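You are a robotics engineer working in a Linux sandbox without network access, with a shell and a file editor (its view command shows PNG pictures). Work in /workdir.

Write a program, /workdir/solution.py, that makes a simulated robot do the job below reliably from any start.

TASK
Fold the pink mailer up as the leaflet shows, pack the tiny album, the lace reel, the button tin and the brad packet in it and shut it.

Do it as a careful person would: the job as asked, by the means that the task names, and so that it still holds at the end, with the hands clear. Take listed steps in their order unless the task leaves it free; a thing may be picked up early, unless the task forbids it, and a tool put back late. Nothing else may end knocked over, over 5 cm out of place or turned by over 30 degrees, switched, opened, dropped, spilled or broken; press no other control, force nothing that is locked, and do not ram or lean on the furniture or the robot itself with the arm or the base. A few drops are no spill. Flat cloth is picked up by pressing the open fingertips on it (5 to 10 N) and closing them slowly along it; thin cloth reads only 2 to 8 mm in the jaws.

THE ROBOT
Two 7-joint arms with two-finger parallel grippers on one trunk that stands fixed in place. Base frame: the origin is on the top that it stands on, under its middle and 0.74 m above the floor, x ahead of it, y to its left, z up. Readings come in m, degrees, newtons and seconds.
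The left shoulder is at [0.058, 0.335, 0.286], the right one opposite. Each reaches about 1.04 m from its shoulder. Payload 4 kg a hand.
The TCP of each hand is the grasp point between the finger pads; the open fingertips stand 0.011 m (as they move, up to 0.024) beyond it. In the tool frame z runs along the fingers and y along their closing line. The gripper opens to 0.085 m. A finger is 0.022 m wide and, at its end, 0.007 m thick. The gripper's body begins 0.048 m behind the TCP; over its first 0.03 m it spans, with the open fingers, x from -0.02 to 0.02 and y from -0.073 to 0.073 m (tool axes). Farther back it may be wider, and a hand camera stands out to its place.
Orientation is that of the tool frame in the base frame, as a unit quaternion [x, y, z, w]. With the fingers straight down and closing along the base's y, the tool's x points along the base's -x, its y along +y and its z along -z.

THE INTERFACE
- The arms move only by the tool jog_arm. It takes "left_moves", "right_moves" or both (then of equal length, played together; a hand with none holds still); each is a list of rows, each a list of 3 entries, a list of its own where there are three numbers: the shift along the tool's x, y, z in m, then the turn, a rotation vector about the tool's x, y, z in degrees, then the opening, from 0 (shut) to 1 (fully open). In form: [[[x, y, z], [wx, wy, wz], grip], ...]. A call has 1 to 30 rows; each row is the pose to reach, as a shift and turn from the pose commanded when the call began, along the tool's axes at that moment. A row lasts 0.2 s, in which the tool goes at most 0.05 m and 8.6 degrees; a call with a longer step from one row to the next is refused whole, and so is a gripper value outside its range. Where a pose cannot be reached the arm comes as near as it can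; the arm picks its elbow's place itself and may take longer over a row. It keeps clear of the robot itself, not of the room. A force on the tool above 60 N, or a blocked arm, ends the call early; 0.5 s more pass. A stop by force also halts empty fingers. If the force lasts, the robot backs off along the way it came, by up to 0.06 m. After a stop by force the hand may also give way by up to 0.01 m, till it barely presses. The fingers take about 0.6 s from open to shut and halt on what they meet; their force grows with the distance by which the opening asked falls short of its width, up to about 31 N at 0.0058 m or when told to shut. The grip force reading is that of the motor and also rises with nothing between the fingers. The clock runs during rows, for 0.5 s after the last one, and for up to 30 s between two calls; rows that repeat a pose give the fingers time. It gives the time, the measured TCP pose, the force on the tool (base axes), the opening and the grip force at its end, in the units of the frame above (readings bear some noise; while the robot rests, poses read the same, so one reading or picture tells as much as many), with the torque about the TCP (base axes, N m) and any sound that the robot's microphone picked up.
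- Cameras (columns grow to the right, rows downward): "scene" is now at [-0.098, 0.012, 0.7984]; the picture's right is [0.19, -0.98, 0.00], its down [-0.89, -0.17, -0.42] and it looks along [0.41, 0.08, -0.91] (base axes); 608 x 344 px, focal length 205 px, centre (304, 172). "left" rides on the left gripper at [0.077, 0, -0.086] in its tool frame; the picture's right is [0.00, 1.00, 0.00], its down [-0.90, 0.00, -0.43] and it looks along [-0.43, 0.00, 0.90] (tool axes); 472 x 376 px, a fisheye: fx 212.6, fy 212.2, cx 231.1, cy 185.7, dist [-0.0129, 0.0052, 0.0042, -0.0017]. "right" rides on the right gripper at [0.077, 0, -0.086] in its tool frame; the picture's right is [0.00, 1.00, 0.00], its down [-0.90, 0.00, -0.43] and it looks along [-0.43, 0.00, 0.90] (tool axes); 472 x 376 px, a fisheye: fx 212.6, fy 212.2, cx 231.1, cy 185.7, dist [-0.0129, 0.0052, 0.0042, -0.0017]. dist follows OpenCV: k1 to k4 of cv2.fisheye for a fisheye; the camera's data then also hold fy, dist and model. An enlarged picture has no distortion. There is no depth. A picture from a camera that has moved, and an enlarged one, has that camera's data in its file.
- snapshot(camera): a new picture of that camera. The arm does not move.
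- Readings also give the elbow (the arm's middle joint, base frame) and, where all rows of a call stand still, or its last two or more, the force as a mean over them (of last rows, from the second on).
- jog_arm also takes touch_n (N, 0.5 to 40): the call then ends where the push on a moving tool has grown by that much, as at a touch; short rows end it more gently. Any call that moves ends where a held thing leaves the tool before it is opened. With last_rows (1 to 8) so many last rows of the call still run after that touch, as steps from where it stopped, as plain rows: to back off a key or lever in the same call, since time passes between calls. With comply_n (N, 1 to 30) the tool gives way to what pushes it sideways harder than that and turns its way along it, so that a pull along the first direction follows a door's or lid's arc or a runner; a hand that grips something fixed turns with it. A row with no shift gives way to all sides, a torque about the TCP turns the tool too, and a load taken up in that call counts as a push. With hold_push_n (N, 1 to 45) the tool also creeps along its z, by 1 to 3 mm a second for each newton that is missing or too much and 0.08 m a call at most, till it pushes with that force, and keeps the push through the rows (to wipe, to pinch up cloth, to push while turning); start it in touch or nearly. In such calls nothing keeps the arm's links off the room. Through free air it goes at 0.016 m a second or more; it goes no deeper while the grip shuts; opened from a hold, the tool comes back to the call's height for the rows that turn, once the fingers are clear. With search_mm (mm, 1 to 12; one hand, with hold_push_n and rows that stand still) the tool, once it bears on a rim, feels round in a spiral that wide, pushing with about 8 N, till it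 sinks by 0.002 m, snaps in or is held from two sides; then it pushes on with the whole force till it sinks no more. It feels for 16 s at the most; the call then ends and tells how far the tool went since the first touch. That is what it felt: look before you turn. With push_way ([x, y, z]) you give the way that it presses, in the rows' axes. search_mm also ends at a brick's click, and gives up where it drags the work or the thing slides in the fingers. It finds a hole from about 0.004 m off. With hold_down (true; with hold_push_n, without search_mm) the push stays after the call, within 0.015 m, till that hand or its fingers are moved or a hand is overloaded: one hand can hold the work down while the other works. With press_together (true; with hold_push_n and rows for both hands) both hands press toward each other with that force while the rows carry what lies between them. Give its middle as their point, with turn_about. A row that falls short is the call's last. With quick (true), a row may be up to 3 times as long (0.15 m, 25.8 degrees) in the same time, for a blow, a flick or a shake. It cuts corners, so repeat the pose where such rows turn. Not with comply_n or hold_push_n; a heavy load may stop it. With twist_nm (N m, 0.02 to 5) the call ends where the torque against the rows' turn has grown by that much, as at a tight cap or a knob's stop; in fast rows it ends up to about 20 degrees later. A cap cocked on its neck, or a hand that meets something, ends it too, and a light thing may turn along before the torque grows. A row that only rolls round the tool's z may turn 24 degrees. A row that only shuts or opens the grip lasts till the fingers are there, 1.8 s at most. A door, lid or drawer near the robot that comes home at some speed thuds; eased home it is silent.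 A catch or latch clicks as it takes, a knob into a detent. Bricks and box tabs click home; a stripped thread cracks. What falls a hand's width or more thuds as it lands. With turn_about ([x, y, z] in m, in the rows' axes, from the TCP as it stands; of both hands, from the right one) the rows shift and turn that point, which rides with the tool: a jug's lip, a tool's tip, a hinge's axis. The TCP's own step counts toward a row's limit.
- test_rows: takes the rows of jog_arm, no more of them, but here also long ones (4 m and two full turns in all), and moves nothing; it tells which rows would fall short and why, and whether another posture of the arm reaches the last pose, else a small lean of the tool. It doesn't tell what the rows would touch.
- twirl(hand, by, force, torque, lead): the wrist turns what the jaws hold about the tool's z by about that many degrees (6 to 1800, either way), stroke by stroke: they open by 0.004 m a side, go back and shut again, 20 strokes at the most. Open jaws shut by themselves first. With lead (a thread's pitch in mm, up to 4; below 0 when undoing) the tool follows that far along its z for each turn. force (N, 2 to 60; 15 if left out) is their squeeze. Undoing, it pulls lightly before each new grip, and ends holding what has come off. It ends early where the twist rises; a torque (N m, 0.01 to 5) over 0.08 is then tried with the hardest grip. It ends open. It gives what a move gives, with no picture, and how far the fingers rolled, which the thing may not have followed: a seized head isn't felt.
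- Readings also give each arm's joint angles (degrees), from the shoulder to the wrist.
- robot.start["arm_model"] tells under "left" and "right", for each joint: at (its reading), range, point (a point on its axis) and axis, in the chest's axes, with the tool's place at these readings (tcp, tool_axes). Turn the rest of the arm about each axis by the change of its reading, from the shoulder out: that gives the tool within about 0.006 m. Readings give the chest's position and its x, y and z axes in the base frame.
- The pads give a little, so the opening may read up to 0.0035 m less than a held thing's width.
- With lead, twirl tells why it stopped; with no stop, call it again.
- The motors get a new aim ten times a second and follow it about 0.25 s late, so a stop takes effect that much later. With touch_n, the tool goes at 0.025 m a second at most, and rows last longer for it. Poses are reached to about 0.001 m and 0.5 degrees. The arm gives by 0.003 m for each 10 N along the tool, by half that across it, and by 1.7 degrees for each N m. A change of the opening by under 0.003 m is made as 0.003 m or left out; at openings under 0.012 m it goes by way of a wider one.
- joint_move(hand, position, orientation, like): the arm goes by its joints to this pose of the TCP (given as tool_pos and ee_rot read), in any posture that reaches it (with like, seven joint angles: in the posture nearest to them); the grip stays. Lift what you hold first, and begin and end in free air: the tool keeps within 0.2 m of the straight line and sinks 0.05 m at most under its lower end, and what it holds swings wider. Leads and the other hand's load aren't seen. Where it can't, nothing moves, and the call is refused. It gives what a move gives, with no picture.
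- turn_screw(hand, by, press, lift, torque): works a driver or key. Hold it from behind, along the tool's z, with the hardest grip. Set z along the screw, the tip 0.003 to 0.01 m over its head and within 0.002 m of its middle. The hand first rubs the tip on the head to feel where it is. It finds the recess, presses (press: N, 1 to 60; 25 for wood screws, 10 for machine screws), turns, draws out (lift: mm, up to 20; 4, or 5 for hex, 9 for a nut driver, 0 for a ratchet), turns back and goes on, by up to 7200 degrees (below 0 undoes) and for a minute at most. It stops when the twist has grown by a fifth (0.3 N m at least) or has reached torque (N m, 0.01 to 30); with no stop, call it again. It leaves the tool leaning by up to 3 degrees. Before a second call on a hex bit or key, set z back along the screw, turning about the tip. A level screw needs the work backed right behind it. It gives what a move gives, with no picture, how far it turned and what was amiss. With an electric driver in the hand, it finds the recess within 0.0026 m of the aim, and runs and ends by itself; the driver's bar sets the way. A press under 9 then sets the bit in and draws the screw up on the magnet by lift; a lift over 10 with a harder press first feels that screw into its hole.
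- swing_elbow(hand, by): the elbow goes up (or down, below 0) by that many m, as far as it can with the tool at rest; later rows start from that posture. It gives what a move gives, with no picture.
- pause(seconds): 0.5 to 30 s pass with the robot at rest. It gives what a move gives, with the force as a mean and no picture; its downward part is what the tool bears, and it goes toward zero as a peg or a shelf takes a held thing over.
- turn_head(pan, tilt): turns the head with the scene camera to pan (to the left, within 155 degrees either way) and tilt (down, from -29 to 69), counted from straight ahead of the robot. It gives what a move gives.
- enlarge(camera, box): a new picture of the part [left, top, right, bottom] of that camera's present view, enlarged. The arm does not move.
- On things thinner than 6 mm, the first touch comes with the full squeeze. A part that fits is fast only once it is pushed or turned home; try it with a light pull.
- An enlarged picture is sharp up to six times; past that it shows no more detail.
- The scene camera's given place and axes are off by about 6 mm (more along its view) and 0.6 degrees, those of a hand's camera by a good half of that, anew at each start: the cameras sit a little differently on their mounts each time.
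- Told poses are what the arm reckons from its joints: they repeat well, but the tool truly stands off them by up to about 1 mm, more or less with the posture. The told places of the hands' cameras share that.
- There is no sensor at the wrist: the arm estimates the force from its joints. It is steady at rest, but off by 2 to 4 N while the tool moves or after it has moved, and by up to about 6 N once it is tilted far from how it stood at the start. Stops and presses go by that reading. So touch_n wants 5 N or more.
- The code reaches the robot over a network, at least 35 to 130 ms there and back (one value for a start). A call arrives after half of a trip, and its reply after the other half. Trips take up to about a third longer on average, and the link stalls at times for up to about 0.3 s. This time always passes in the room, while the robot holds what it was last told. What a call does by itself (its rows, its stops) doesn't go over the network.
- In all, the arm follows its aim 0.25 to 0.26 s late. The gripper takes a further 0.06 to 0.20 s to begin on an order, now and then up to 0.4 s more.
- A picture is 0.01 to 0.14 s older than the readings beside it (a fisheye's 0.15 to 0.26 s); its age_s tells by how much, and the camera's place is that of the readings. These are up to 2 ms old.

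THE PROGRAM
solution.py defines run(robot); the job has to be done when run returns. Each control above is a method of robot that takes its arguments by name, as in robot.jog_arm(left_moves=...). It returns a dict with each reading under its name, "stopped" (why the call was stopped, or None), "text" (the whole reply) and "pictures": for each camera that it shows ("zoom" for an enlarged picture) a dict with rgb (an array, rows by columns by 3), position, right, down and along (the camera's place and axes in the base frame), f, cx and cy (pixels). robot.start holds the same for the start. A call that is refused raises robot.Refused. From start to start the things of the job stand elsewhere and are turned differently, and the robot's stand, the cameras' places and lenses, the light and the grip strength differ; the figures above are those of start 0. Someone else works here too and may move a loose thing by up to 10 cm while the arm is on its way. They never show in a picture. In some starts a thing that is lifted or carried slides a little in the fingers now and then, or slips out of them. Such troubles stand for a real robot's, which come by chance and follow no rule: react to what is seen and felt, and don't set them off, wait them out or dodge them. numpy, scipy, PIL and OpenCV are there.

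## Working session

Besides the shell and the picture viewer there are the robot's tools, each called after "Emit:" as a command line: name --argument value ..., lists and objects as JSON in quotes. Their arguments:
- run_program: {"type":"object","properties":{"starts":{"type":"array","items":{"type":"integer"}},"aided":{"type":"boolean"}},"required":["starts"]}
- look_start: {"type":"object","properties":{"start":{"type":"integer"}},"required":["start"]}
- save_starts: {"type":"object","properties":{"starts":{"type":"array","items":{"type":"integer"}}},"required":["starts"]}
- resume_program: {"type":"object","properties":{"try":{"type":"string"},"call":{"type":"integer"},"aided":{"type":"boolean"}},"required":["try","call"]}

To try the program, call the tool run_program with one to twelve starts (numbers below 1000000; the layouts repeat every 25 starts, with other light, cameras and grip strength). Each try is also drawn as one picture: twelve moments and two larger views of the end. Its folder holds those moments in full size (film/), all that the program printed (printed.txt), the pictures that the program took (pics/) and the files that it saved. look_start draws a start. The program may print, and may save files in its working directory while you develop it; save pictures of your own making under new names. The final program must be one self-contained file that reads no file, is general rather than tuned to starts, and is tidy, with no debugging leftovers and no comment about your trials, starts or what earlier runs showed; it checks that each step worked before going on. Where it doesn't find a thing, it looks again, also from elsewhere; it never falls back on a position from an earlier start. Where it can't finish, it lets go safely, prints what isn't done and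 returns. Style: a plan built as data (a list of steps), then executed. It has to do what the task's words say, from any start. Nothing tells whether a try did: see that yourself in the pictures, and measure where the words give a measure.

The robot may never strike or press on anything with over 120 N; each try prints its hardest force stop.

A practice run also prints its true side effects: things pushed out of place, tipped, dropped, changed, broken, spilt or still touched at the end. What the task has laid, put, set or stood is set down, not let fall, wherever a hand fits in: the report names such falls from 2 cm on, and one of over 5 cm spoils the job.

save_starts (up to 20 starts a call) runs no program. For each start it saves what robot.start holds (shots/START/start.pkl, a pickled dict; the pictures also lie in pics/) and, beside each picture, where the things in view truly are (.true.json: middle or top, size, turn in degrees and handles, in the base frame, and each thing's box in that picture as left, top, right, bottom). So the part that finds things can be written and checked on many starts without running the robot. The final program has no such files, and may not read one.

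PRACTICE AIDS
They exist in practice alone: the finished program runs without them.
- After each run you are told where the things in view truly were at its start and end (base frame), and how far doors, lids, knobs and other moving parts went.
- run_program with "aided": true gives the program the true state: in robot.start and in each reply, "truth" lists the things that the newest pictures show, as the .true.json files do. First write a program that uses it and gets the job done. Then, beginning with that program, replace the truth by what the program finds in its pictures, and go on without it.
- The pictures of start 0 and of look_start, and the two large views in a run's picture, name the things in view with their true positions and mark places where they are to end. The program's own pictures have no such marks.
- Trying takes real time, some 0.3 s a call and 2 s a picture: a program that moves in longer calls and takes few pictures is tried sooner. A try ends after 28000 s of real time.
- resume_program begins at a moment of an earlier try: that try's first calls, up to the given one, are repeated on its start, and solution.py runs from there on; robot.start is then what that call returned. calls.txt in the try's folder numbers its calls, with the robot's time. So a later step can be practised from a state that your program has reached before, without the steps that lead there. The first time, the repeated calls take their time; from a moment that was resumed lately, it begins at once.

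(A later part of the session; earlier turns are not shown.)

```bash
cd /workdir; cat src/h_zeyes.py src/i_job.py
```

```text
# ---------------------------------------------------------------- looking

def loose_panels(angles):
    """The panels that can still turn: a side that has latched is fixed, with its ears and the walls that they hang on."""
    fixed = [side for side in SIDES.values() if angles[side + " outer wall"] > 84 and angles[side + " wall top"] > 65]
    fixed += ["front", "back"] * bool(fixed) + ["floor"]
    return [name for name in PANELS if "wing" in name or name.split()[0] not in fixed]


def guesses_for(angles, step):
    """The angles as a step should leave them, as it may leave them, and as they were."""
    return [{**angles, **outcome} for outcome in ([step.leaves, *step.mishaps, {}] if step else [{}])]


class Eyes:
    """Takes the pictures and keeps the cameras' mount errors and colour gains."""

    def __init__(self, hands):
        self.hands, self.overview, self.gains = hands, None, {}
        self.mounts = {camera: np.zeros(6) for camera in ("scene",) + HANDS}

    def picture(self, data, camera):
        balls = np.concatenate([self.hands.balls(), TRUNK_BALLS[:7], *BASE_BALLS.values()])
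        if camera not in self.gains:
            self.gains[camera] = Picture(data, self.mounts[camera], balls).gains()
        return Picture(data, self.mounts[camera], balls, self.gains[camera])

    def snap(self, camera):
        picture = self.picture(self.hands.call("snapshot", camera=camera)["pictures"][camera], camera)
        if camera == "scene":
            self.overview = picture
        return picture

    def zoom(self, points, margin):
        """An enlarged picture, from the head, of these points and so much round them."""
        view = self.overview
        size, pixels = vec(*view.pink.shape[::-1]), view.pixels(points, self.mounts["scene"])
        low, high = pixels.min(0), pixels.max(0)
        half = size * min(np.max(((high - low) / 2 + margin * view.scale(points.mean(0))) / size), 0.5)
        middle = np.clip((low + high) / 2, half, size - half)
        box = [int(v) for v in np.r_[middle - half, middle + half]]
        return self.picture(self.hands.call("enlarge", camera="scene", box=box)["pictures"]["zoom"], "scene")

    def home_in(self, place, angles):
        """The mailer's rough place, within a hand's width of this one."""
        return search_mailer(self.zoom(carry(place, outline_cloud(angles)), 110), angles, place)

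    def sightings(self, angles):
        """Rough places at which the mailer may lie: in the whole view, then in parts that are exposed for the table alone."""
        yield self.home_in(search_mailer(self.snap("scene"), angles), angles)
        for y in (-150, 150, -450):
            yield self.home_in(search_mailer(self.zoom(vec(220, y, 0)[None], 290), angles), angles)

    def find_blank(self):
        """The flat mailer's rough place, or None."""
        for place in self.sightings(FLAT):
            picture = self.zoom(carry(place, outline_cloud(FLAT)), 40)
            place = refine(picture, place, FLAT, {}, (22, 14, 8))[0]
            outline = Outline(picture, place, FLAT, 8)
            if outline.share() > 0.75 and outline.found.sum() > 100:
                return place
        return None

    def calibrate(self, place, view_from):
        """Looks at the flat mailer from the head and with the hands' cameras, turned both ways; returns its place."""
        def poses_for(hand):
            line = (carry(place, vec(0, 20, 0)) - SHOULDER[hand]) * vec(1, 1, 0)
            ahead, across = unit(line), np.cross(UP, unit(line))
            spot = SHOULDER[hand] * vec(1, 1, 0) + ahead * np.clip(norm(line), 380, 500) + UP * 270
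            return [tool(spot + across * side, across * way, FULL_GAP, ahead * -8) for side, way in ((100, 1), (-100, 1), (0, -1))]

        def look(cameras):
            rough = looks[-1][0] if looks else place
            pictures = {c: self.zoom(carry(rough, outline_cloud(FLAT)), 40) if c == "scene" else self.snap(c) for c in cameras}
            looks.append((search_mailer(pictures["scene"], FLAT, rough), pictures))

        looks = []
        for hand in HANDS:
            for pose in poses_for(hand):
                if view_from(hand, pose):
                    look(("scene", hand))
            view_from(hand, None)
        look(("scene",))
        self.mounts, place = fit_mounts(looks, list(self.mounts))
        return place

    def hides(self, hand, place, angles, panels):
        """Whether an arm hides much of these panels, or of the floor, from the head."""
        balls, eye = self.hands.balls([hand]), self.overview.eye
        for name in panels + ["floor"]:
            rays = unit(carry(place, cloud(angles, [name])) - eye)
            if np.mean((norm(np.cross(rays[:, None], balls[:, :3] - eye)) < balls[:, 3] + 10).any(1)) > 0.15:
                return True
        return False

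    def track(self, place, angles, step=None):
        """The mailer's place and angles, or None. It is looked for where it was, then near there, then anywhere."""
        def leads():
            yield place, loose_panels(angles)
            near = self.home_in(place, guesses[0])
            yield near, loose_panels(angles)
            yield near, list(PANELS)[1:]
            yield from ((far, loose_panels(angles)) for far in self.sightings(guesses[0]))

        guesses, watched = guesses_for(angles, step), list(step.least) if step else []
        for rough, loose in leads():
            picture = self.zoom(carry(rough, np.concatenate([outline_cloud(guess) for guess in guesses])), 30)
            seen = fit_mailer(picture, rough, guesses, loose, watched)
            outline = Outline(picture, *seen, 3)
            if outline.share() > 0.8 and outline.found.sum() > 40 and Planner.distance(rough, seen[0]) < 30:
                return seen
        return None

    def check_good(self, name, spot, table, mailer, camera="scene"):
        """Where a good lies, if that is near this spot; else None."""
        good, middle = GOODS[name], spot.place * vec(1, 1, 0)
        picture = self.zoom(middle[None] + UP * good.height, 85) if camera == "scene" else self.snap(camera)
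        if camera == "scene":
            round_it = picture.pixels(middle + toward(np.arange(0, 360, 10)) * (good.length / 2 + 16))
            packed = all(abs(uncarry(mailer[0], middle)[:2]) < (100, 62))
            spot = Spot(spot.place, CARD if packed else PLATTER * (np.mean(sample(picture.warm, round_it) > table.woody) > 0.3), packed)
        place = fit_good(picture, good, table, spot, mailer, camera == "scene")
        return None if place is None else Spot(place, spot.floor, spot.packed)

    def find_good(self, name, known, table, mailer):
        """Where a good lies, or None. It is looked for where it was, then all over the table."""
        spot = self.check_good(name, known[name], table, mailer) if name in known else None
        if spot is None:
            taken = [known[other].place for other in known if other != name]
            for place in spot_good(self.snap("scene"), GOODS[name], table, taken):
                spot = spot or self.check_good(name, Spot(place, PLATTER), table, mailer)
        return spot


# ---------------------------------------------------------------- the job

MAX_TRIES = 4


class Hitch(Exception):
    """A step was broken off and may be tried again."""


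class Job:
    def __init__(self, robot):
        self.hands = Hands(robot)
        self.eyes = Eyes(self.hands)
        self.angles, self.goods, self.played, self.passed = dict(FLAT), {}, set(), set()
        self.place = self.planner = self.costs = self.holding = self.carrying = None
        self.first, self.plan = -1, make_plan(-1)

    # ---- the course of the job

    def survey(self):
        """Finds the mailer, sets the cameras right by it, maps the table and plans where to work."""
        for posture, pan in ((PARKED, -8), (TUCKED, -30), (TUCKED, 20)):
            self.stand_back(posture)
            self.hands.call("turn_head", pan=pan, tilt=62)
            self.place = self.eyes.find_blank()
            if self.place is not None:
                break
        else:
            raise GiveUp("the flat mailer is not to be seen lying clear")
        self.place = self.eyes.calibrate(self.place, self.view_from)
        overview = self.eyes.snap("scene")
        table = Table(overview, self.place)
        self.planner = Planner(table, overview.eye, self.goods)
        for name in PLAINEST_FIRST:
            self.locate(name)
        middle = np.mean([spot.place for spot in self.goods.values()], 0) - self.place
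        self.first = 1 if np.cross(table.out, UP) @ middle > 0 else -1
        self.plan = make_plan(self.first)
        self.costs = self.planner.look_ahead(self.plan, self.options)

    def done(self, step):
        if step.good:
            return step.good in self.goods and self.goods[step.good].packed
        if step.needed and step.name not in self.played:
            return False
        if all(self.angles[panel] >= least - step.slack * (step.name in self.passed) for panel, least in step.least.items()):
            self.passed.add(step.name)
            return True
        return False

    def work(self):
        """Does the first step that isn't done, until there is none."""
        tries = dict.fromkeys((step.name for step in self.plan), 0)
        while True:
            step = next((s for s in self.plan if not self.done(s) and (s.needed or tries[s.name] < 1)), None)
            if step is None:
                return
            tries[step.name] += 1
            if tries[step.name] > MAX_TRIES:
                raise GiveUp(f"could not {step.name}")
            try:
                choice = self.settle(step)
                if step.good:
                    self.pack(step)
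                else:
                    self.fold(step, choice, tries[step.name])
            except Hitch as hitch:
                print(f"{step.name}: {hitch}")

    def stand_back(self, posture=PARKED):
        """Lets go and parks both arms; one that reaches across goes first."""
        self.let_go()
        for hand in sorted(HANDS, key=lambda hand: self.hands.aim[hand].p[1] * SHOULDER[hand][1]):
            self.park(hand, posture)

    # ---- getting about

    def scenery(self):
        points = [carry(self.place, cloud(self.angles))] if self.place is not None else [0 * X[None]]
        return np.concatenate(points + [spot.place[None] * vec(1, 1, 0) + 25 * UP for spot in self.goods.values()])

    def make_way(self, hand, postures):
        """Parks or tucks the other arm if it is near these postures, unless it holds the mailer."""
        def apart(joints):
            return gaps(arm_balls(hand, np.array(postures)), ARM_RADII, arm_balls(other, joints), ARM_RADII).min()

        other = OTHER[hand]
        if not (self.holding and self.holding.hand == other) and apart(self.hands.joints(other)) < 40:
            self.park(other, PARKED if apart(PARKED) > min(50, apart(TUCKED)) else TUCKED)

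    def fly(self, hand, pose, joints, later=(), bulk=0.0):
        """Brings a hand to a pose in free air; the other one makes way for the flight and for the later postures."""
        self.make_way(hand, [*np.linspace(self.hands.joints(hand), joints, 8)[1:], *later])
        if not self.hands.fly(hand, pose, joints, self.scenery(), bulk):
            raise Hitch(f"the {hand} hand did not get there")
        if not bulk and abs(pose.gap - self.hands.aim[hand].gap) > 1:
            self.hands.grip(hand, pose.gap)

    def park(self, hand, posture=PARKED):
        joints = np.r_[posture[:6], np.clip(self.hands.joints(hand)[6], -150, 150)]
        if abs(self.hands.joints(hand) - joints).max() > 8:
            places, _, R = chain(hand, joints)
            self.hands.fly(hand, Pose(places[7], R, 0), joints, self.scenery())

    def view_from(self, hand, pose):
        """Brings a hand's camera to a pose and tells whether it could; parks the hand if there is none."""
        if pose is None:
            return self.park(hand)
        postures = postures_for(hand, pose)
        rooms = np.minimum(self_room(hand, postures), 40)
        best = (rooms - posture_unease(postures)).argmax()
        return rooms[best] > 10 and self.hands.fly(hand, pose, postures[best], self.scenery())

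    def play(self, hand, moves):
        """Plays a stroke at the mailer's place. If it is stopped, the hand goes back the way it came."""
        trail = []
        for move in moves:
            path = [pose.at(self.place) for pose in move.poses]
            trail += path
            why = self.hands.bear_down(hand, path, move.press) if move.press else self.hands.go(hand, path, move.step)
            if why:
                reached = min(range(len(trail) - len(path), len(trail)), key=lambda i: norm(trail[i].p - self.hands.aim[hand].p))
                self.hands.go(hand, trail[:max(reached, 1)][::-1], 25)
                raise Hitch(why)
            if move.dwell:
                self.hands.call("pause", seconds=move.dwell)

    # ---- looking

    def look(self, step=None):
        """Finds the mailer anew and measures what a step has folded; returns how far it has moved."""
        before, watched = self.place, list(step.leaves) if step else []
        for hand in HANDS:
            if step and not (self.holding and self.holding.hand == hand) and self.eyes.hides(hand, self.place, self.angles, watched):
                self.park(hand)
        seen = self.eyes.track(self.place, self.angles, step)
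        if seen is None:
            self.stand_back(TUCKED)
            seen = self.eyes.track(self.place, self.angles, step)
        if seen is None:
            raise GiveUp("the mailer is not to be seen as it should be")
        self.place, self.angles = seen
        return Planner.distance(before, self.place)

    def locate(self, name):
        """Finds a good anew; if it isn't seen, the arms get out of the way for another look."""
        for posture in (None, TUCKED, SWUNG_IN):
            if posture is not None:
                self.stand_back(posture)
            spot = self.eyes.find_good(name, self.goods, self.planner.table, (self.place, self.angles))
            if spot:
                self.goods[name] = spot
            if spot or name in self.goods and self.goods[name].packed and posture is not None:
                return
        raise GiveUp(f"the {name} is not to be seen")

    # ---- holding and dragging

    def let_go(self):
        if self.carrying:
            self.set_down(*self.carrying)
        if self.holding:
            hand, self.holding = self.holding.hand, None
            self.hands.resync(hand)
            path = [self.hands.aim[hand].shifted(UP * z) for z in (12, 50, 105)]
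            self.make_way(hand, follow(hand, self.hands.joints(hand)[None], path)[0])
            self.hands.go(hand, path)

    def hold(self, choice):
        """Has the other hand hold the mailer down."""
        hand = OTHER[choice.hand]
        self.let_go()
        self.fly(hand, choice.holder.at(self.place).shifted(UP * HOLDER_HEIGHTS[0]), choice.holder_track[0], choice.holder_track)
        if self.look() > 25:
            raise Hitch("the mailer has been moved")
        low = choice.holder.at(self.place)
        self.holding = Hold(hand, choice.holder, choice.holder_track[-1])
        if self.hands.go(hand, [low.shifted(UP * z) for z in HOLDER_HEIGHTS]) is None:
            self.hands.bear_down(hand, [low] * 4, 25 if low.gap else 33, stay=True)
        if self.hands.load(hand) < 15 or self.look() > 12 or not self.holding:
            self.let_go()
            raise Hitch("the hold on the mailer did not take")

    def options(self, step, angles):
        return [(way, hand) for way in step.ways for hand in HANDS
                if way.suits(angles) and (not step.good or self.pickups(step.good, way, hand))]

    def settle(self, step):
        """Drags the mailer until it lies where the step can be done; returns how to do it."""
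        options, (total, rest) = self.options(step, self.angles), self.costs[step.name]
        for drags in range(5):
            choice, here = self.planner.choose(self.place, options, self.holding), np.inf
            if choice:
                estimate = self.planner.step_cost(self.place[None], step, options, self.angles)[0]
                here = choice.cost + min(estimate + rest[self.planner.nearest(self.place)], total.min() + 6)
            if self.angles["front wall"] < 70 or here < total.min() + DRAG_COST + 0.4 or drags > (2 if choice else 3):
                break
            route = self.planner.route(self.place, self.angles, total, options, here - 0.3)
            if not route:
                break
            self.drag(*route)
        if choice is None:
            raise GiveUp(f"no place was found from which to {step.name}")
        return choice

    def drag(self, pinch, places, choice):
        """Pinches the front wall and slides the mailer through these places."""
        hand = choice.hand
        grip, wide, over = (pinch_front_wall(*pinch, gap).shifted(UP * z) for gap, z in ((0, 1), (42, 0), (42, 75)))
        self.let_go()
        if abs(self.hands.joints(OTHER[hand]) - TUCKED)[:6].max() > 8:
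            self.park(OTHER[hand])
        self.fly(hand, over.at(self.place), choice.joints, choice.track)
        if self.look() > 25:
            raise Hitch("the mailer has been moved")
        self.play(hand, [Move([over, wide] + [grip] * 5)])
        why = "the front wall is not in the fingers"
        if 1 < self.hands.width(hand) < 8:
            why = self.hands.go(hand, [grip.at(place) for place in places], 22)
        end = self.hands.aim[hand]
        self.hands.go(hand, [end.opened(36)] * 4 + [end.opened(36).shifted(UP * 75)])
        yaw = heading(end.R[:, 1]) - heading(grip.R[:, 1])
        self.place = (end.p - carry(UP * yaw, grip.p)) * vec(1, 1, 0) + UP * yaw
        self.look()
        if why:
            raise Hitch(why)

    # ---- the steps

    def fold(self, step, choice, attempt):
        if choice.holder:
            self.hold(choice)
        choice = self.planner.rehearse(self.place, choice.way, choice.hand, beside=self.hands.joints(OTHER[choice.hand]))
        self.fly(choice.hand, choice.way.poses[0].at(self.place), choice.joints)
        self.hands.heard = ""
        self.played.add(step.name)
        try:
            self.play(choice.hand, choice.way.moves)
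        finally:
            self.look(step)

    def pickups(self, name, way, hand):
        """The grips on a good, where it lies, that suit this way of setting it in; the roomiest first."""
        good, spot = GOODS[name], self.goods[name]
        camera, lean = way.grip
        grip = set_in((0, 0), camera * Y, lean, min(good.width + 16, FULL_GAP)).shifted(UP * (spot.floor - CARD))
        places = spot.place + UP * np.arange(0, 360, 15 if good.round else 180)[:, None]
        room = arms_at(hand, places, [grip, grip.shifted(UP * CARRY_HEIGHT)])[0].min(-1)
        fingers = carry(places, grid([-grip.gap / 2 - 5, grip.gap / 2 + 5], [-9, 9], [0]).reshape(-1, 3))
        for other in (g for g in self.goods if g != name):
            room = np.minimum(room, 4 * GOODS[other].distance(uncarry(self.goods[other].place, fingers)).min(-1))
        return [(room[i], places[i], grip) for i in np.argsort(-room) if room[i] > 0]

    def pack(self, step):
        name, good = step.good, GOODS[step.good]
        self.let_go()
        self.locate(name)
        setting, picking = self.choose_grips(step)
        hand, (gate, above, slot) = setting.hand, setting.way.poses
        self.pick_up(name, picking)
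        try:
            self.fly(hand, gate.at(self.place), setting.joints, setting.track, bulk=20)
            self.look()
            self.hands.go(hand, [gate.opened(0).at(self.place)], 25)
            if self.carrying and self.hands.width(hand) > good.width - 8:
                self.set_down(hand, above.at(self.place), slot.at(self.place))
                self.hands.go(hand, [gate.at(self.place)])
                self.goods[name] = Spot(carry(self.place, vec(*good.slot, 0)) + UP * self.place[2], CARD, True)
        finally:
            if self.hands.width(hand) < good.width - 8:
                self.carrying = None
            self.let_go()
        self.park(hand)
        self.look()
        self.locate(name)

    def pick_up(self, name, picking):
        """Goes over a good, makes sure that it is still there, and lifts it."""
        good, hand, (over, down) = GOODS[name], picking.hand, picking.way.poses
        self.fly(hand, over.at(picking.place), picking.joints, picking.track)
        before, spot = self.goods[name], None
        for camera in (hand, "scene"):
            spot = spot or self.eyes.check_good(name, before, self.planner.table, (self.place, self.angles), camera)
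        moved = spot and np.r_[(spot.place - before.place)[:2], wrap(2 * (spot.place - before.place)[2]) / 2 * (not good.round)]
        if spot is None or Planner.distance(moved, 0 * X) > 15:
            self.park(hand)
            raise Hitch(f"the {name} has been moved")
        over, down = (pose.at(picking.place + moved) for pose in (over, down))
        self.hands.go(hand, [over, down.shifted(UP * 30)])
        self.hands.go(hand, [down], 12, touch_n=12)
        self.hands.grip(hand, 0)
        self.carrying = (hand, over, down)
        if abs(self.hands.width(hand) - good.width + 1.5) < 5:
            self.hands.go(hand, [over.opened(0)], 25)
        if abs(self.hands.width(hand) - good.width + 1.5) > 5:
            self.carrying = None
            self.hands.grip(hand, down.gap)
            self.hands.go(hand, [over])
            self.park(hand)
            raise Hitch(f"the {name} is not in the fingers")

    def set_down(self, hand, over, down):
        """Lowers what a hand carries till it touches, opens to the gap of these poses and rises again."""
        self.carrying = None
        self.hands.go(hand, [over.opened(0), down.opened(0).shifted(UP * 34)], 25)
        self.hands.go(hand, [down.opened(0).shifted(UP * -3)], 8, touch_n=8)
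        self.hands.grip(hand, down.gap)
        self.hands.go(hand, [over], 30)

    def choose_grips(self, step):
        """How to set a good in and how to pick it up for that."""
        best, mailer = (-np.inf,), cKDTree(carry(self.place, cloud(self.angles)))
        for way, hand in self.options(step, self.angles):
            setting = self.planner.rehearse(self.place, way, hand)
            for room, place, grip in self.pickups(step.good, way, hand)[:24:2 if GOODS[step.good].round else 1]:
                picking = self.planner.rehearse(place, Way([Move([grip.shifted(UP * CARRY_HEIGHT), grip])]), hand)
                clear = (mailer.query(arm_balls(hand, picking.track))[0] - ARM_RADII).min()
                score = min(setting.room, picking.room, room, 2 * clear, 30) - abs(setting.joints - picking.joints).max() / 15
                best = max(best, (score, setting, picking), key=lambda found: found[0])
        if len(best) == 1:
            raise Hitch(f"the {step.good} is out of reach from here")
        return best[1:]


def run(robot):
    job = Job(robot)
    try:
        job.survey()
        job.work()
    except (GiveUp, Hitch) as trouble:
        print(f"Stopped: {trouble}.")
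    job.stand_back()
    left = [step.name for step in job.plan if step.needed and not job.done(step)]
    print("Not done: " + "; ".join(left) if left else "The mailer is folded, packed and shut.")
```

```bash
cd /workdir; cat dev/aid.py dev/logs.py dev/build.py dev/load.py dev/dryall.sh; ls dev; ls runs | tail -30; df -h /workdir | tail -1
```

```text
# ================= development harness
import pickle, os, time as _time
_T = {}; _FRESH = []; _N = [0]; _LOG = []
_call = Hands.call
def _c(self, name, **a):
    _N[0] += 1
    try: r = _call(self, name, **a)
    except self.robot.Refused as x:
        _N[0] -= 1; print('   REFUSED', name, str(x)[:200]); raise
    if r.get('truth') and r.get('pictures') and name in ('snapshot', 'enlarge'):
        _FRESH[:] = []
        for t in r['truth']:
            n = t['name'].replace('pink mailer ', '').replace('lid wing', 'wing').replace('tuck flap', 'tuck'); _T[n] = t; _FRESH.append(n)
    if r.get('heard'): print('   heard', _N[0], str(r['heard'])[:50])
    if VERB and name == 'jog_arm':
        for h in HANDS:
            if h + '_moves' in a and (len(a[h + '_moves']) <= 2 or 'hold_push_n' in a) and norm(np.array(r[h + '_ft_force'])) > 12: print('        F', _N[0], np.round(r[h + '_ft_force']).tolist(), 'z %.1f' % self.measured(h).tip[2], 'w %.1f' % self.width(h), (r['stopped'] or '')[:60])
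    if r.get('stopped') and 'left the tool' not in r['stopped']: print('   stopped', _N[0], name, r['stopped'][:160])
    for k in r:
        if 'out of reach' in k: print('   reach', _N[0], k[:120], str(r[k])[:160])
    return r
Hands.call = _c
def true_place():
    V = {'front wall': (0, -66.5), 'back wall': (0, 66.4), 'right outer wall': (108.4, 0), 'left outer wall': (-108.4, 0)}
    A = [(0, 0)]; B = [_T['pink mailer']['centre'][:2]]
    for n in _FRESH:
        if n in V: A.append(V[n]); B.append(_T[n]['pivot'][:2])
    A = np.array(A); B = np.array(B) * 1000; a = A - A.mean(0); c = B - B.mean(0)
    th = np.degrees(np.arctan2((a[:, 0] * c[:, 1] - a[:, 1] * c[:, 0]).sum(), (a * c).sum())) if len(A) > 3 else _T['pink mailer']['yaw']
    return vec(*(B.mean(0) - turn(UP, th)[:2, :2] @ A.mean(0)), th)
def true_goods(mailer):
    out = {}
    for k in GOODS:
        if k in _T:
            t = _T[k]; p = vec(1000 * t['centre'][0], 1000 * t['centre'][1], t['yaw'] + (90 if k == 'tiny album' else 0))
            z = 1000 * t['centre'][2] - GOODS[k].height / 2
            inside = mailer is not None and (abs(uncarry(mailer, p * vec(1, 1, 0))[:2]) < (95, 60)).all()
            out[k] = Spot(p, CARD if inside else (4 if z > 2 else 0), bool(inside))
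    return out
def short(n): return ''.join(w[0] for w in n.split() if w != 'the')
_SHOTS = []
_picture = Eyes.picture
def _p(self, data, camera):
    p = _picture(self, data, camera)
    _SHOTS.append(dict(data=dict(data), camera=camera, mount=self.mounts[camera].copy(), gains=self.gains[camera], joints={h: self.hands.joints(h) for h in HANDS},
                       truth={k: _T[k] for k in _FRESH}, place=true_place() if 'pink mailer' in _FRESH else None, n=_N[0]))
    return p
Eyes.picture = _p
def dump(kind, **k):
    with open('log.pkl', 'ab') as f: pickle.dump(dict(kind=kind, shots=list(_SHOTS), all_truth=dict(_T), **k), f)
    _SHOTS.clear()
_track, _goods, _cal = Eyes.track, Eyes.check_good, Eyes.calibrate
def track(self, place, angles, step=None):
    _SHOTS.clear()
    if MODE == 'truth':
        self.zoom(carry(place, outline_cloud(angles)), 40)
        seen = true_place(), {n: _T[n]['now'] if n in _FRESH and 'now' in _T[n] else (step.leaves.get(n, angles[n]) if step and ('roll' not in step.name or 'click' in self.hands.heard) else (dict(zip(step.leaves, (52, 37, 70))).get(n, angles[n]) if step else angles[n])) for n in angles}
    else: seen = _track(self, place, angles, step)
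    if len(_SHOTS) > 1: print('   track', _N[0], 'took', len(_SHOTS), 'pictures')
    dump('track', place=place, angles=angles, step=step and step.name, seen=seen, heard=self.hands.heard, overview=self.overview.data)
    if MODE != 'truth' and 'pink mailer' in _T:
        if seen is None: print('   track: none', _N[0])
        else:
            e = seen[0] - true_place(); e[2] = wrap(e[2])
            off = ' '.join(f"{short(n)} {seen[1][n]:.0f}/{_T[n]['now']:.0f}" for n in _FRESH if n in angles and 'now' in _T[n] and abs(seen[1][n] - _T[n]['now']) > (7 if step and n in step.least else 20) and step)
            if norm(e * vec(1, 1, 2)) > 4 or off: print('   track', _N[0], 'error', e.round(1), off)
    return seen
def check_good(self, k, spot, table, mailer, camera='scene'):
    seen = _goods(self, k, spot, table, mailer, camera); t = true_goods(None).get(k)
    if seen is None: print('   good', _N[0], k, camera, 'not seen')
    elif t and k in _FRESH:
        e = seen.place - t.place; e[2] = 0 if GOODS[k].round else (e[2] + 90) % 180 - 90
        if norm(e * vec(1, 1, .5)) > (3 if camera != 'scene' else 6): print('   good', _N[0], k, camera, 'error', e.round(1))
    dump('good', name=k, spot=vars(spot), mailer=mailer, camera=camera, seen=seen and vars(seen), white=table.white, woody=table.woody)
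    return seen
def calibrate(self, place, view_from):
    _SHOTS.clear(); p = _cal(self, place, view_from); dump('cal', seen=p)
    if 'pink mailer' in _T: e = p - true_place(); e[2] = wrap(e[2]); print('calibrated: error', e.round(1), 'mount', self.mounts['scene'].round(1))
    return p
Eyes.track, Eyes.check_good, Eyes.calibrate = track, check_good, calibrate
_count = [0]
class _Stop(Exception): pass
_settle, _fold, _drag, _pack = Job.settle, Job.fold, Job.drag, Job.pack
def settle(self, step):
    hold = self.holding and (self.holding.hand, vars(self.holding.pose))
    tab = dict(vars(self.planner.table))
    with open(f'state_{_N[0]}.pkl', 'wb') as f:
        pickle.dump(dict(place=self.place, angles=self.angles, goods={k: vars(v) for k, v in self.goods.items()}, table=tab, hold=hold, mounts=self.eyes.mounts,
                         first=self.first, passed=self.passed, played=self.played, gains=self.eyes.gains, aim={h: vars(p) for h, p in self.hands.aim.items()}, T=dict(_T), n=_N[0]), f)
    if STOP and STOP in step.name: raise _Stop()
    self._n0 = _N[0]; self._step = step.name; _count[0] += 1
    if STOP and STOP.isdigit() and _count[0] > int(STOP): raise _Stop()
    return _settle(self, step)
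def state(self):
    return ' '.join(f"{short(n)}={_T[n]['now']:.0f}" for n in self.angles if n in _FRESH and abs(_T[n].get('now', 0)) > 2.5 and abs(_T[n]['now'] - 90) > 1.5)
def fold(self, step, choice, attempt):
    p0 = self.place
    try: return _fold(self, step, choice, attempt)
    finally: print(f"#{self._n0} t={self.hands.now['time_s']:.0f} {short(step.name)} {choice.hand[0].upper()}{choice.room:.0f} w{[w is choice.way for w in step.ways].index(True)} -> {self.angles[list(step.least)[0]]:.0f} moved {(self.place - p0).round().astype(int).tolist()} {state(self)}")
def drag(self, pinch, path, choice):
    try: return _drag(self, pinch, path, choice)
    finally: print(f"#{self._n0} t={self.hands.now['time_s']:.0f} DRAG {choice.hand[0]}{choice.room:.0f} to {path[-1].round().astype(int).tolist()} miss {Planner.distance(self.place, path[-1]):.0f}")
def pack(self, step):
    try: return _pack(self, step)
    finally:
        t = true_goods(self.place).get(step.good)
        print(f"#{self._n0} t={self.hands.now['time_s']:.0f} {step.name} {self.goods[step.good].packed if step.good in self.goods else None}", t and (uncarry(self.place, t.place * vec(1, 1, 0))[:2] - GOODS[step.good].slot).round(1), t and round((t.place[2] - self.place[2] + 90) % 180 - 90))
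Job.settle, Job.fold, Job.drag, Job.pack = settle, fold, drag, pack
_play = Job.play
def play(self, hand, moves):
    if not (VERB and any(v in self._step for v in VERB.split(',')) and len(moves) > 1): return _play(self, hand, moves)
    h = self.hands
    for i, m in enumerate(moves):
        k = CHUNK
        for j in range(0, len(m.poses), k):
            part = m.poses[j:j + k]
            try: _play(self, hand, [Move(part, m.step, m.dwell if j + k >= len(m.poses) else 0, m.press)])
            finally:
                F = turn(UP, self.place[2]).T @ h.now[hand + '_ft_force']; err = uncarry(self.place, h.measured(hand).tip) - part[-1].tip
                self.eyes.zoom(carry(self.place, part[-1].tip[None] * vec(.8, .8, .5)), 75); d = true_place() - self.place
                print(f'      {_N[0]} m{i}.{j} F', F.round().astype(int).tolist(), 'err', err.round().astype(int).tolist(), 'w %.0f' % h.width(hand), 'box', (turn(UP, self.place[2]).T @ d).round().astype(int).tolist(), ' '.join(f"{short(n)}={_T[n]['now']:.0f}" for n in self.angles if n in _FRESH and abs(_T[n].get('now', 0)) > 2.5))
Job.play = play
if RESUME:
    def survey(self):
        s = pickle.load(open(RESUME, 'rb')); _N[0] = CALL or s['n']; _T.update(s['T'])
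        self.place, self.angles, self.goods = s['place'], s['angles'], {k: Spot(**v) for k, v in s['goods'].items()}
        self.eyes.mounts = s['mounts']; self.hands.aim = {h: Pose(**p) for h, p in s['aim'].items()}
        self.angles.update(SET)
        table = Table.__new__(Table); vars(table).update(s['table'])
        self.holding = s['hold'] and Hold(s['hold'][0], Pose(**s['hold'][1]), self.hands.joints(s['hold'][0]))
        self.passed = s.get('passed', set()); self.played = s.get('played', set(self.passed)); self.eyes.gains = s.get('gains', {}); self.first = s['first']; self.plan = make_plan(self.first)
        if self.holding:
            for st in self.plan:
                for w in st.ways:
                    for p in w.holders:
                        if np.allclose(p.p, self.holding.pose.p) and np.allclose(p.R, self.holding.pose.R): self.holding.pose = p
        self.planner = Planner(table, self.eyes.snap('scene').eye, self.goods); self.costs = self.planner.look_ahead(self.plan, self.options)
    Job.survey = survey
_run = run
def run(robot):
    try: _run(robot)
    except _Stop: print('stopped for the test')
exec(open('/workdir/dev/load.py').read()); exec(source())
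def read(run):
    f=open(f'/workdir/runs/{run}/log.pkl','rb'); L=[]
    while True:
        try: L.append(pickle.load(f))
        except EOFError: return L
def balls_of(joints):
    return np.concatenate([np.c_[arm_balls(h,joints[h]),ARM_RADII] for h in HANDS]+[TRUNK_BALLS[:7],*BASE_BALLS.values()])
def short(n): return ''.join(w[0] for w in n.split() if w != 'the')
def gains_of(L):
    G={}
    for e in L:
        if 'overview' in e and 'scene' not in G: G['scene']=Picture(e['overview'],e['shots'][-1]['mount'],balls_of(e['shots'][-1]['joints'])).gains()
        for s in e['shots']:
            if s['camera']!='scene' and s['camera'] not in G: G[s['camera']]=Picture(s['data'],s['mount'],balls_of(s['joints'])).gains()
    return G
def pic_of(s,G): return Picture(s['data'],s['mount'],balls_of(s['joints']),s.get('gains',G.get(s['camera'],1)))
# python3 dev/build.py [truth|vision [stop|-] [run-prefix call]]
exec(open('/workdir/dev/load.py').read())
import os
s=source(); A=sys.argv[1:]
if A:
    res=glob.glob(f'/workdir/runs/{A[2]}*/**/state_{A[3]}.pkl',recursive=True)[0] if len(A)>2 else None
    s+=f"\nMODE={A[0]!r}; STOP={A[1] if len(A)>1 and A[1]!='-' else None!r}; RESUME={res!r}; VERB={os.environ.get('V')!r}; CHUNK={os.environ.get('C',4)}; SET={os.environ.get('SET',{})}; CALL={os.environ.get('N')}; MAX_TRIES={os.environ.get('T',2)}\n"+open('/workdir/dev/aid.py').read()
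compile(s,'s','exec'); open('/workdir/solution.py','w').write(s); print(len(s.split('\n')),'lines')
import pickle,json,glob,sys,time
import numpy as np
def source(parts=None):
    fs=sorted(glob.glob('/workdir/src/[a-z]_*.py'))
    return ''.join(open(f).read() for f in fs if parts is None or f.split('/')[-1][0] in parts)
export OMP_NUM_THREADS=1 OPENBLAS_NUM_THREADS=1
python3 dev/fake.py 0 1 2 3 4 5 6 7 8 9 10 11 > /tmp/f1.txt 2>&1 &
python3 dev/fake.py 12 13 14 15 16 17 18 19 20 21 22 24 > /tmp/f2.txt 2>&1; wait
cat /tmp/f1.txt /tmp/f2.txt | python3 -c "
import sys,re
t=sys.stdin.read().replace('\n  DRAG',' |')
bad=[]
for l in t.split('\n'):
    if '!!' in l: m=re.findall(r'(?:self|other|box) (-?\d+)',l); bad.append(l.split()[1][0]+l.split()[2][0]+'/'.join(m)); continue
    l=re.sub(r' \w+:[LR](2\d|[3-9]\d|1\d\d)(/(2\d|[3-9]\d|1\d\d))?(?= |$)','.',l).replace(', ',',').replace(' -> ','>').replace(' room ',' r')
    print(l,'!!' if bad else '',' '.join(bad[:4])); bad=[]
"
aid.py
build.py
clear.py
core.py
dbg.py
dryall.sh
e1.py
e10.py
e11.py
e12.py
e13.py
e14.py
e15.py
e16.py
e17.py
e18.py
e19.py
e2.py
e20.py
e3.py
e4.py
e5.py
e6.py
e7.py
e8.py
e9.py
expo.py
expo2.py
fake.py
kin.py
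lib0.py
load.py
logs.py
sub.py
tgoods.py
tgoods2.py
tsurvey.py
ttrack.py
x1.py
x2.py
075_start20
076_start20
077_start20
077_start3
078_start1
078_start13
078_start20
078_start21
079_start21
080_start21
081_start21
082_start21
083_start21
084_start21
085_start21
086_start21
087_start21
088_start100
088_start104
088_start107
088_start111
088_start113
088_start121
092_start104
093_start104
093_start210
093_start215
093_start217
093_start218
093_start222
/dev/vda        252G  4.2G   78G   6% /
```

```bash
cd /workdir; for s in 222 217 218 210; do echo == $s; cut -c1-200 runs/093_start$s/printed.txt | head -42; done; cat dev/fake.py
```

```text
== 222
calibrated: error [-0.2  1.2 -0.2] mount [ -2.1  -2.5 -10.    0.2  -0.1  -0.6]
   stopped 48 jog_arm stopped in row 5 (left hand): the force on the tool passed its limit at 60 N (the readings are from after the stop); the commanded pose is now the measured one
#36 t=89 hfwu R45 w4 -> 1 moved [-2, -3, -1] 
hook the front wall up: stopped in row 5 (left hand): the force on the tool passed its limit at 60 N (the readings are from after the stop); the commanded pose is now the measured one
#50 t=102 hfwu R43 w4 -> 2 moved [-10, -3, -1] 
#56 t=115 hfwu R36 w4 -> 2 moved [-10, -2, -1] 
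Stopped: could not hook the front wall up.
Not done: hook the front wall up; fold the front wall; lift the back wall; fold the back wall; fold the left back ear in; fold the left front ear in; fold the right back ear in; fold the right front e
== 217
calibrated: error [ 0.3 -0.3  0.1] mount [-3.5 -5.2 -6.2 -0.2  0.5 -0.1]
#36 t=95 hfwu R36 w4 -> 0 moved [-1, -4, -1] 
#50 t=108 hfwu R35 w4 -> 3 moved [-1, -2, 0] fw=3
#56 t=121 hfwu R35 w4 -> 50 moved [-1, -1, -1] fw=54
#62 t=157 ffw R67 w3 -> 93 moved [0, 0, 0] fw=93 lfe=-41 rfe=-41
#76 t=180 DRAG r20 to [352, -200, 270] miss 1
#76 t=209 lbw L25 w0 -> 44 moved [1, 0, 0] bw=40 lfe=-41 rfe=-41
#96 t=254 fbw L44 w0 -> 90 moved [-2, -1, 1] lbe=-13 rfe=-41 rbe=-13
#108 t=295 flbei L25 w0 -> 80 moved [0, 0, 0] bw=82 lbe=86 rfe=-41 rbe=-13
#125 t=312 flfei L57 w0 -> 85 moved [0, 0, 0] fw=88 bw=82 lfe=86 lbe=86 rfe=-41 rbe=-13
#130 t=334 DRAG l58 to [371, 100, -90] miss 1
#130 t=375 frbei R38 w0 -> 88 moved [1, 0, 0] bw=83 lfe=85 lbe=86 rbe=85
#155 t=399 frfei R27 w0 -> 88 moved [0, 0, 0] bw=83 lfe=85 lbe=86 rfe=88 rbe=85
#160 t=425 hliwu L41 w0 -> 24 moved [0, 0, 0] bw=83 liw=23 rfe=88 rbe=85
#175 t=447 DRAG r96 to [372, -40, -90] miss 2
   heard 202 click, click
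#175 t=510 rlsi L28 w0 -> 87 moved [4, 1, -1] bw=88 rfe=88 rbe=85
#206 t=543 hriwu R38 w0 -> 22 moved [0, -1, 0] bw=88 riw=24
#223 t=574 DRAG r23 to [371, 260, -90] miss 1
   heard 252 click, click
#223 t=629 rrsi R37 w0 -> 90 moved [3, 1, 1] riw=87
#258 t=667 pack the tiny album True [ 1.3 -0.6] 0
#281 t=699 pack the lace reel True [ 0.7 -1.9] -11
#304 t=726 pack the button tin True [ 0.7 -0.8] -4
#324 t=744 DRAG r25 to [372, -120, -100] miss 2
#324 t=770 pack the brad packet True [ 0.8 -0.9] 0
#352 t=800 bt R62 w1 -> 65 moved [1, -1, 0] rw=-7
#363 t=830 flwi L25 w0 -> 96 moved [-1, 2, 0] lw=93 rwt=92 riw=87 rw=-7
#377 t=854 DRAG r69 to [371, 140, -80] miss 1
#377 t=889 frwi R32 w0 -> 91 moved [-2, -2, -2] lw=93 rwt=92 rw=94
#402 t=934 sl L35 w0 -> 92 moved [0, 1, 0] rwt=92 riw=87 rw=94
The mailer is folded, packed and shut.
== 218
calibrated: error [-0.1 -1.1 -0.2] mount [-4.2 -2.   2.5  0.2  0.4 -0.1]
#36 t=102 hfwu R11 w6 -> 51 moved [2, 0, 0] fw=52
#49 t=138 ffw R56 w4 -> 94 moved [1, -1, 0] fw=94 lfe=-43
#63 t=168 DRAG l31 to [339, -302, -130] miss 1
#63 t=192 lbw R54 w1 -> 42 moved [2, -3, 0] bw=40 lfe=-43 rfe=-43
#83 t=236 fbw R21 w1 -> 94 moved [-1, 0, -1] lfe=-43 lbe=-25 rbe=-25
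#95 t=264 DRAG l4 to [460, -182, -80] miss 1
   stopped 113 joint_move stopped (left hand): the arm was blocked (hand on something outside); the commanded pose is now the measured one
#95 t=281 flbei L48 w0 -> -26 moved [0, 0, 0] bw=87 rfe=-43 rbe=-25
fold the left back ear in: the left hand did not get there
   stopped 114 joint_move stopped (left hand): the force on the tool passed its limit at 60 N (the readings are from after the stop); the commanded pose is now the measured one
#113 t=283 flbei L48 w0 -> -26 moved [0, 0, 0] bw=87 rfe=-43 rbe=-25
fold the left back ear in: the left hand did not get there
   stopped 122 joint_move stopped (left hand): the force on the tool passed its limit at 60 N (the readings are from after the stop); the commanded pose is now the measured one
   track 132 took 10 pictures
   track 132 error [ -0.5  -2.2 179.9] lbe -31/-2 rbe 0/-25
#114 t=312 flbei L48 w0 -> -31 moved [-4, -95, 195] bw=81 lfe=-43 rbe=-25
Stopped: could not fold the left back ear in.
Not done: fold the left back ear in; fold the left front ear in; fold the right back ear in; fold the right front ear in; hook the left inner wall up; roll the left side in; hook the right inner wall 
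== 210
calibrated: error [-2.   0.4 -0.2] mount [-2.  -2.2 -8.8  0.5  0.1  0.2]
#36 t=98 hfwu L26 w0 -> 52 moved [0, -1, 0] fw=53
#49 t=125 ffw L10 w6 -> 92 moved [0, 0, 0] fw=94 lfe=-43
#57 t=146 DRAG l28 to [349, -361, -90] miss 2
#57 t=176 lbw L50 w0 -> 43 moved [2, 0, 0] bw=41 lfe=-43 rfe=-43
#79 t=220 fbw L94 w0 -> 90 moved [-3, -1, 1] lbe=-13 rfe=-43 rbe=-13
#91 t=262 flbei L40 w0 -> 84 moved [-1, 0, 0] bw=83 lbe=84 rfe=-43 rbe=-13
#108 t=284 flfei L31 w0 -> 86 moved [0, 0, 0] fw=88 bw=83 lfe=88 rfe=-43 rbe=-13
#114 t=323 frbei R25 w0 -> 86 moved [2, -3, 0] fw=88 bw=83 lfe=88 lbe=84 rbe=86
#128 t=343 DRAG r31 to [368, -421, 280] miss 2
#128 t=370 frfei R32 w0 -> 89 moved [3, -5, 0] fw=88 bw=82 lfe=88 lbe=84
#151 t=405 hliwu L78 w0 -> 20 moved [0, 0, 0] fw=88 bw=82 liw=22 rbe=85
#166 t=421 DRAG r37 to [368, -401, -100] miss 3
   heard 193 click, click
#166 t=467 rlsi L39 w0 -> 91 moved [4, -2, -1] bw=88 rbe=85
#197 t=506 hriwu R93 w0 -> 20 moved [3, -4, 0] bw=88
#214 t=534 DRAG r39 to [228, -461, 280] miss 2
   track 234 took 4 pictures
   track 252 took 16 pictures
   track: none 252
#214 t=568 rrsi R12 w0 -> 0 moved [-1, -2, 0] bw=88
roll the right side in: the hold on the mailer did not take
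   track 272 took 10 pictures
   track 272 error [13.6  1.9 -0.9] 
#257 t=588 rrsi R13 w0 -> 0 moved [1, 0, 359] bw=88 rbe=85
roll the right side in: the hold on the mailer did not take
   track 296 took 16 pictures
   track: none 296
#276 t=608 rrsi R12 w0 -> 0 moved [0, -3, 0] 
roll the right side in: the hold on the mailer did not take
Stopped: could not roll the right side in.
Not done: roll the right side in; pack the tiny album; pack the lace reel; pack the button tin; pack the brad packet; bend the tuck; fold the left wing in; fold the right wing in; shut the lid
# dry run on the arm model: python3 dev/fake.py starts...
exec(open('/workdir/dev/load.py').read()); exec(source())
class Fake:
    class Refused(Exception): pass
    def __init__(s,st):
        s.q={h:np.array(st[h+'_joint angles']) for h in HANDS}; s.w={h:85. for h in HANDS}; s.t=0; s.f={h:0 for h in HANDS}; s.start=s.read(); s.want=3; s.n=0
    def read(s):
        r={'stopped':None,'time_s':s.t}
        for h in HANDS:
            p,_,R=chain(h,s.q[h]); r[h+'_tool_pos']=p[7]/1000; r[h+'_ee_rot']=Rotation.from_matrix(R).as_quat(); r[h+'_width']=s.w[h]/1000; r[h+'_joint angles']=s.q[h]; r[h+'_ft_force']=[0,0,s.f[h]]
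        return r
    def check(s,h,track,tag):
        o=OTHER[h]; a=self_room(h,track).min(); b=gaps(arm_balls(h,track),ARM_RADII,arm_balls(o,s.q[o]),ARM_RADII).min()
        c=99
        if tag=='fly' and JOB.place is not None: c=(cKDTree(JOB.scenery()).query(arm_balls(h,track))[0]-ARM_RADII).min()
        if min(a,b+15,c-3)<0: print('   !!',tag,h,'self %.0f other %.0f box %.0f'%(a,b,c),track[-1].round(),LOG[-1].strip()[:14] if LOG else '',[f.function for f in __import__('inspect').stack()[3:8] if f.function in vars(Job)][:2])
    def jog_arm(s,left_moves=None,right_moves=None,**k):
        h,m=('left',left_moves) if left_moves else ('right',right_moves)
        p,_,R=chain(h,s.q[h]); rows=[Pose(p[7]+R@np.array(a)*1000,R@Rotation.from_rotvec(np.radians(b)).as_matrix(),g) for a,b,g in m]
        tr=follow(h,s.q[h][None],rows+rows[-1:])[0]; s.check(h,tr,'jog'); s.q[h]=tr[-1]; s.w[h]=max(m[-1][2]*85,s.want); s.t+=.2*len(m)+.6; s.f[h]=k.get('hold_push_n',0)
        return s.read()
    def joint_move(s,hand,position,orientation,like):
        q=follow(hand,np.array([like]),[Pose(np.array(position)*1000,Rotation.from_quat(orientation).as_matrix(),0)]*2)[0,-1]
        s.check(hand,s.q[hand]+(q-s.q[hand])*np.linspace(0,1,30)[:,None],'fly'); s.t+=1+abs(q-s.q[hand]).max()/50; s.q[hand]=q; s.n+=1; return s.read()
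    def pause(s,seconds): s.t+=seconds; return s.read()
    def turn_head(s,**k): return s.read()
def dry(n):
    global JOB
    st=pickle.load(open(f'/workdir/shots/{n}/start.pkl','rb')); T={}
    for c in ('left','right','scene'): T.update({t['name']:t for t in json.load(open(f'/workdir/shots/{n}/pics/000_{c}.true.json'))['things']})
    pl=lambda t: vec(t['centre'][0]*1000,t['centre'][1]*1000,t['yaw'])
    rob=Fake(st); JOB=job=Job(rob); e=job.eyes; P0=pl(T['pink mailer'])
    pic=e.picture(st['pictures']['scene'],'scene'); g=search_mailer(pic,FLAT,P0)
    pic.mount=fit_mounts([(g,{'scene':pic})],['scene'])[0]['scene']
    from scipy.optimize import least_squares
    pts=outline_cloud(FLAT); g=fit_mounts([(g,{'scene':pic})],['scene'])[1]; want=pic.pixels(carry(g,pts))
    pic.mount=least_squares(lambda m:(pic.pixels(carry(P0,pts),m)-want).ravel(),pic.mount).x; e.overview=pic
    e.snap=lambda c:pic; e.find_blank=lambda:P0; e.zoom=lambda *a:pic
    globals()['search_mailer_']=search_mailer
    def cal(place,view_from):
        globals()['search_mailer']=lambda *a:P0; globals()['fit_mounts_']=fit_mounts; globals()['fit_mounts']=lambda *a:(e.mounts,P0)
        r=Eyes.calibrate(e,place,view_from); globals()['search_mailer']=search_mailer_; globals()['fit_mounts']=fit_mounts_; return r
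    e.calibrate=cal
    e.track=lambda place,angles,step=None,anywhere=False:(place,{**angles,**(step.leaves if step else {})})
    e.find_good=lambda k,known,table,mailer: known.get(k) or Spot(pl(T[k])+UP*(90 if k=='tiny album' else 0),4)
    e.check_good=lambda k,spot,*a: spot
    global LOG; LOG=log=[]
    def wrapf(name,f):
        o=getattr(job,name)
        def g(*a,**k): f(*a); return o(*a,**k)
        setattr(job,name,g)
    def d(pinch,path,c): rob.want=3; log.append(f'\n  DRAG {c.hand[0]}{pinch[0]}/{pinch[1]} a{c.room:.0f} room {job.planner.lying_room(path,job.angles).min():.0f} -> {path[-1].round().astype(int).tolist()}')
    wrapf('drag',d); wrapf('fold',lambda s,c,a: log.append(f"{''.join(w[0] for w in s.name.split() if w!='the')}:{c.hand[0].upper()}{c.room:.0f}"))
    def pk(s): rob.want=GOODS[s.good].width; a,b=job.choose_grips(s); log.append(f'{s.good.split()[1]}:{a.hand[0].upper()}{a.room:.0f}/{b.room:.0f}')
    wrapf('pack',pk)
    t0=time.time(); t1=t0
    try: job.survey(); t1=time.time(); job.work(); job.stand_back()
    except (GiveUp,Hitch) as x: log.append('FAIL '+str(x))
    print(n,P0.round().astype(int).tolist(),'edge',round(job.planner.table.offset) if job.planner else None,f'cpu {t1-t0:.0f}+{time.time()-t1:.0f} sim {rob.t:.0f} flights {rob.n}',' '.join(log),flush=True)
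for n in sys.argv[1:]: dry(int(n))
```

```bash
cd /workdir; sed -n 34,58p runs/093_start222/calls.txt | cut -c1-260; ls runs/093_start222 runs/093_start222/film
```

```text
34 55.3 s enlarge
35 55.5 s snapshot
36 55.6 s enlarge
37 68.8 s joint_move
38 74.2 s joint_move
39 75.6 s jog_arm
40 75.7 s enlarge
41 77.4 s jog_arm
42 78.8 s jog_arm
43 78.9 s enlarge
44 81.5 s joint_move
45 82.9 s jog_arm
46 84.1 s jog_arm
47 85.3 s jog_arm
48 86.8 s jog_arm
49 88.6 s jog_arm
50 88.7 s enlarge
51 90.0 s joint_move
52 91.2 s jog_arm
53 92.5 s jog_arm
54 98.5 s jog_arm
55 101.5 s jog_arm
56 101.6 s enlarge
57 103.3 s joint_move
58 104.5 s jog_arm
runs/093_start222:
calls.txt
film
film.png
log.pkl
pics
printed.txt
solution.py
state_36.pkl
state_50.pkl
state_56.pkl

runs/093_start222/film:
00_0s.png
01_8s.png
02_26s.png
03_49s.png
04_55s.png
05_55s.png
06_69s.png
07_81s.png
08_92s.png
09_105s.png
10_121s.png
11_133s.png
```

View /workdir/runs/093_start222/film/08_92s.png

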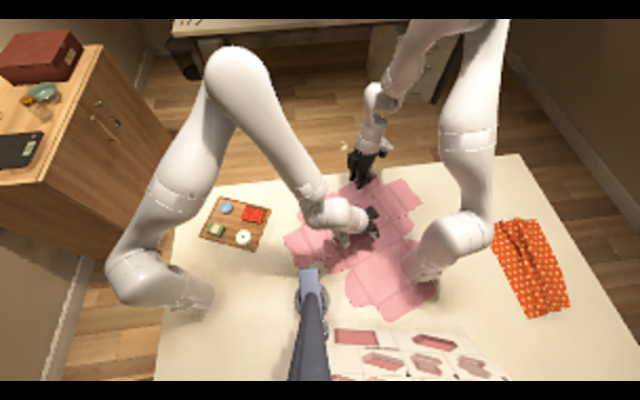

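```bash
cd /workdir; V=hook C=2 T=2 python3 dev/build.py vision fold 093_start222 36
```

```text
2095 lines
```

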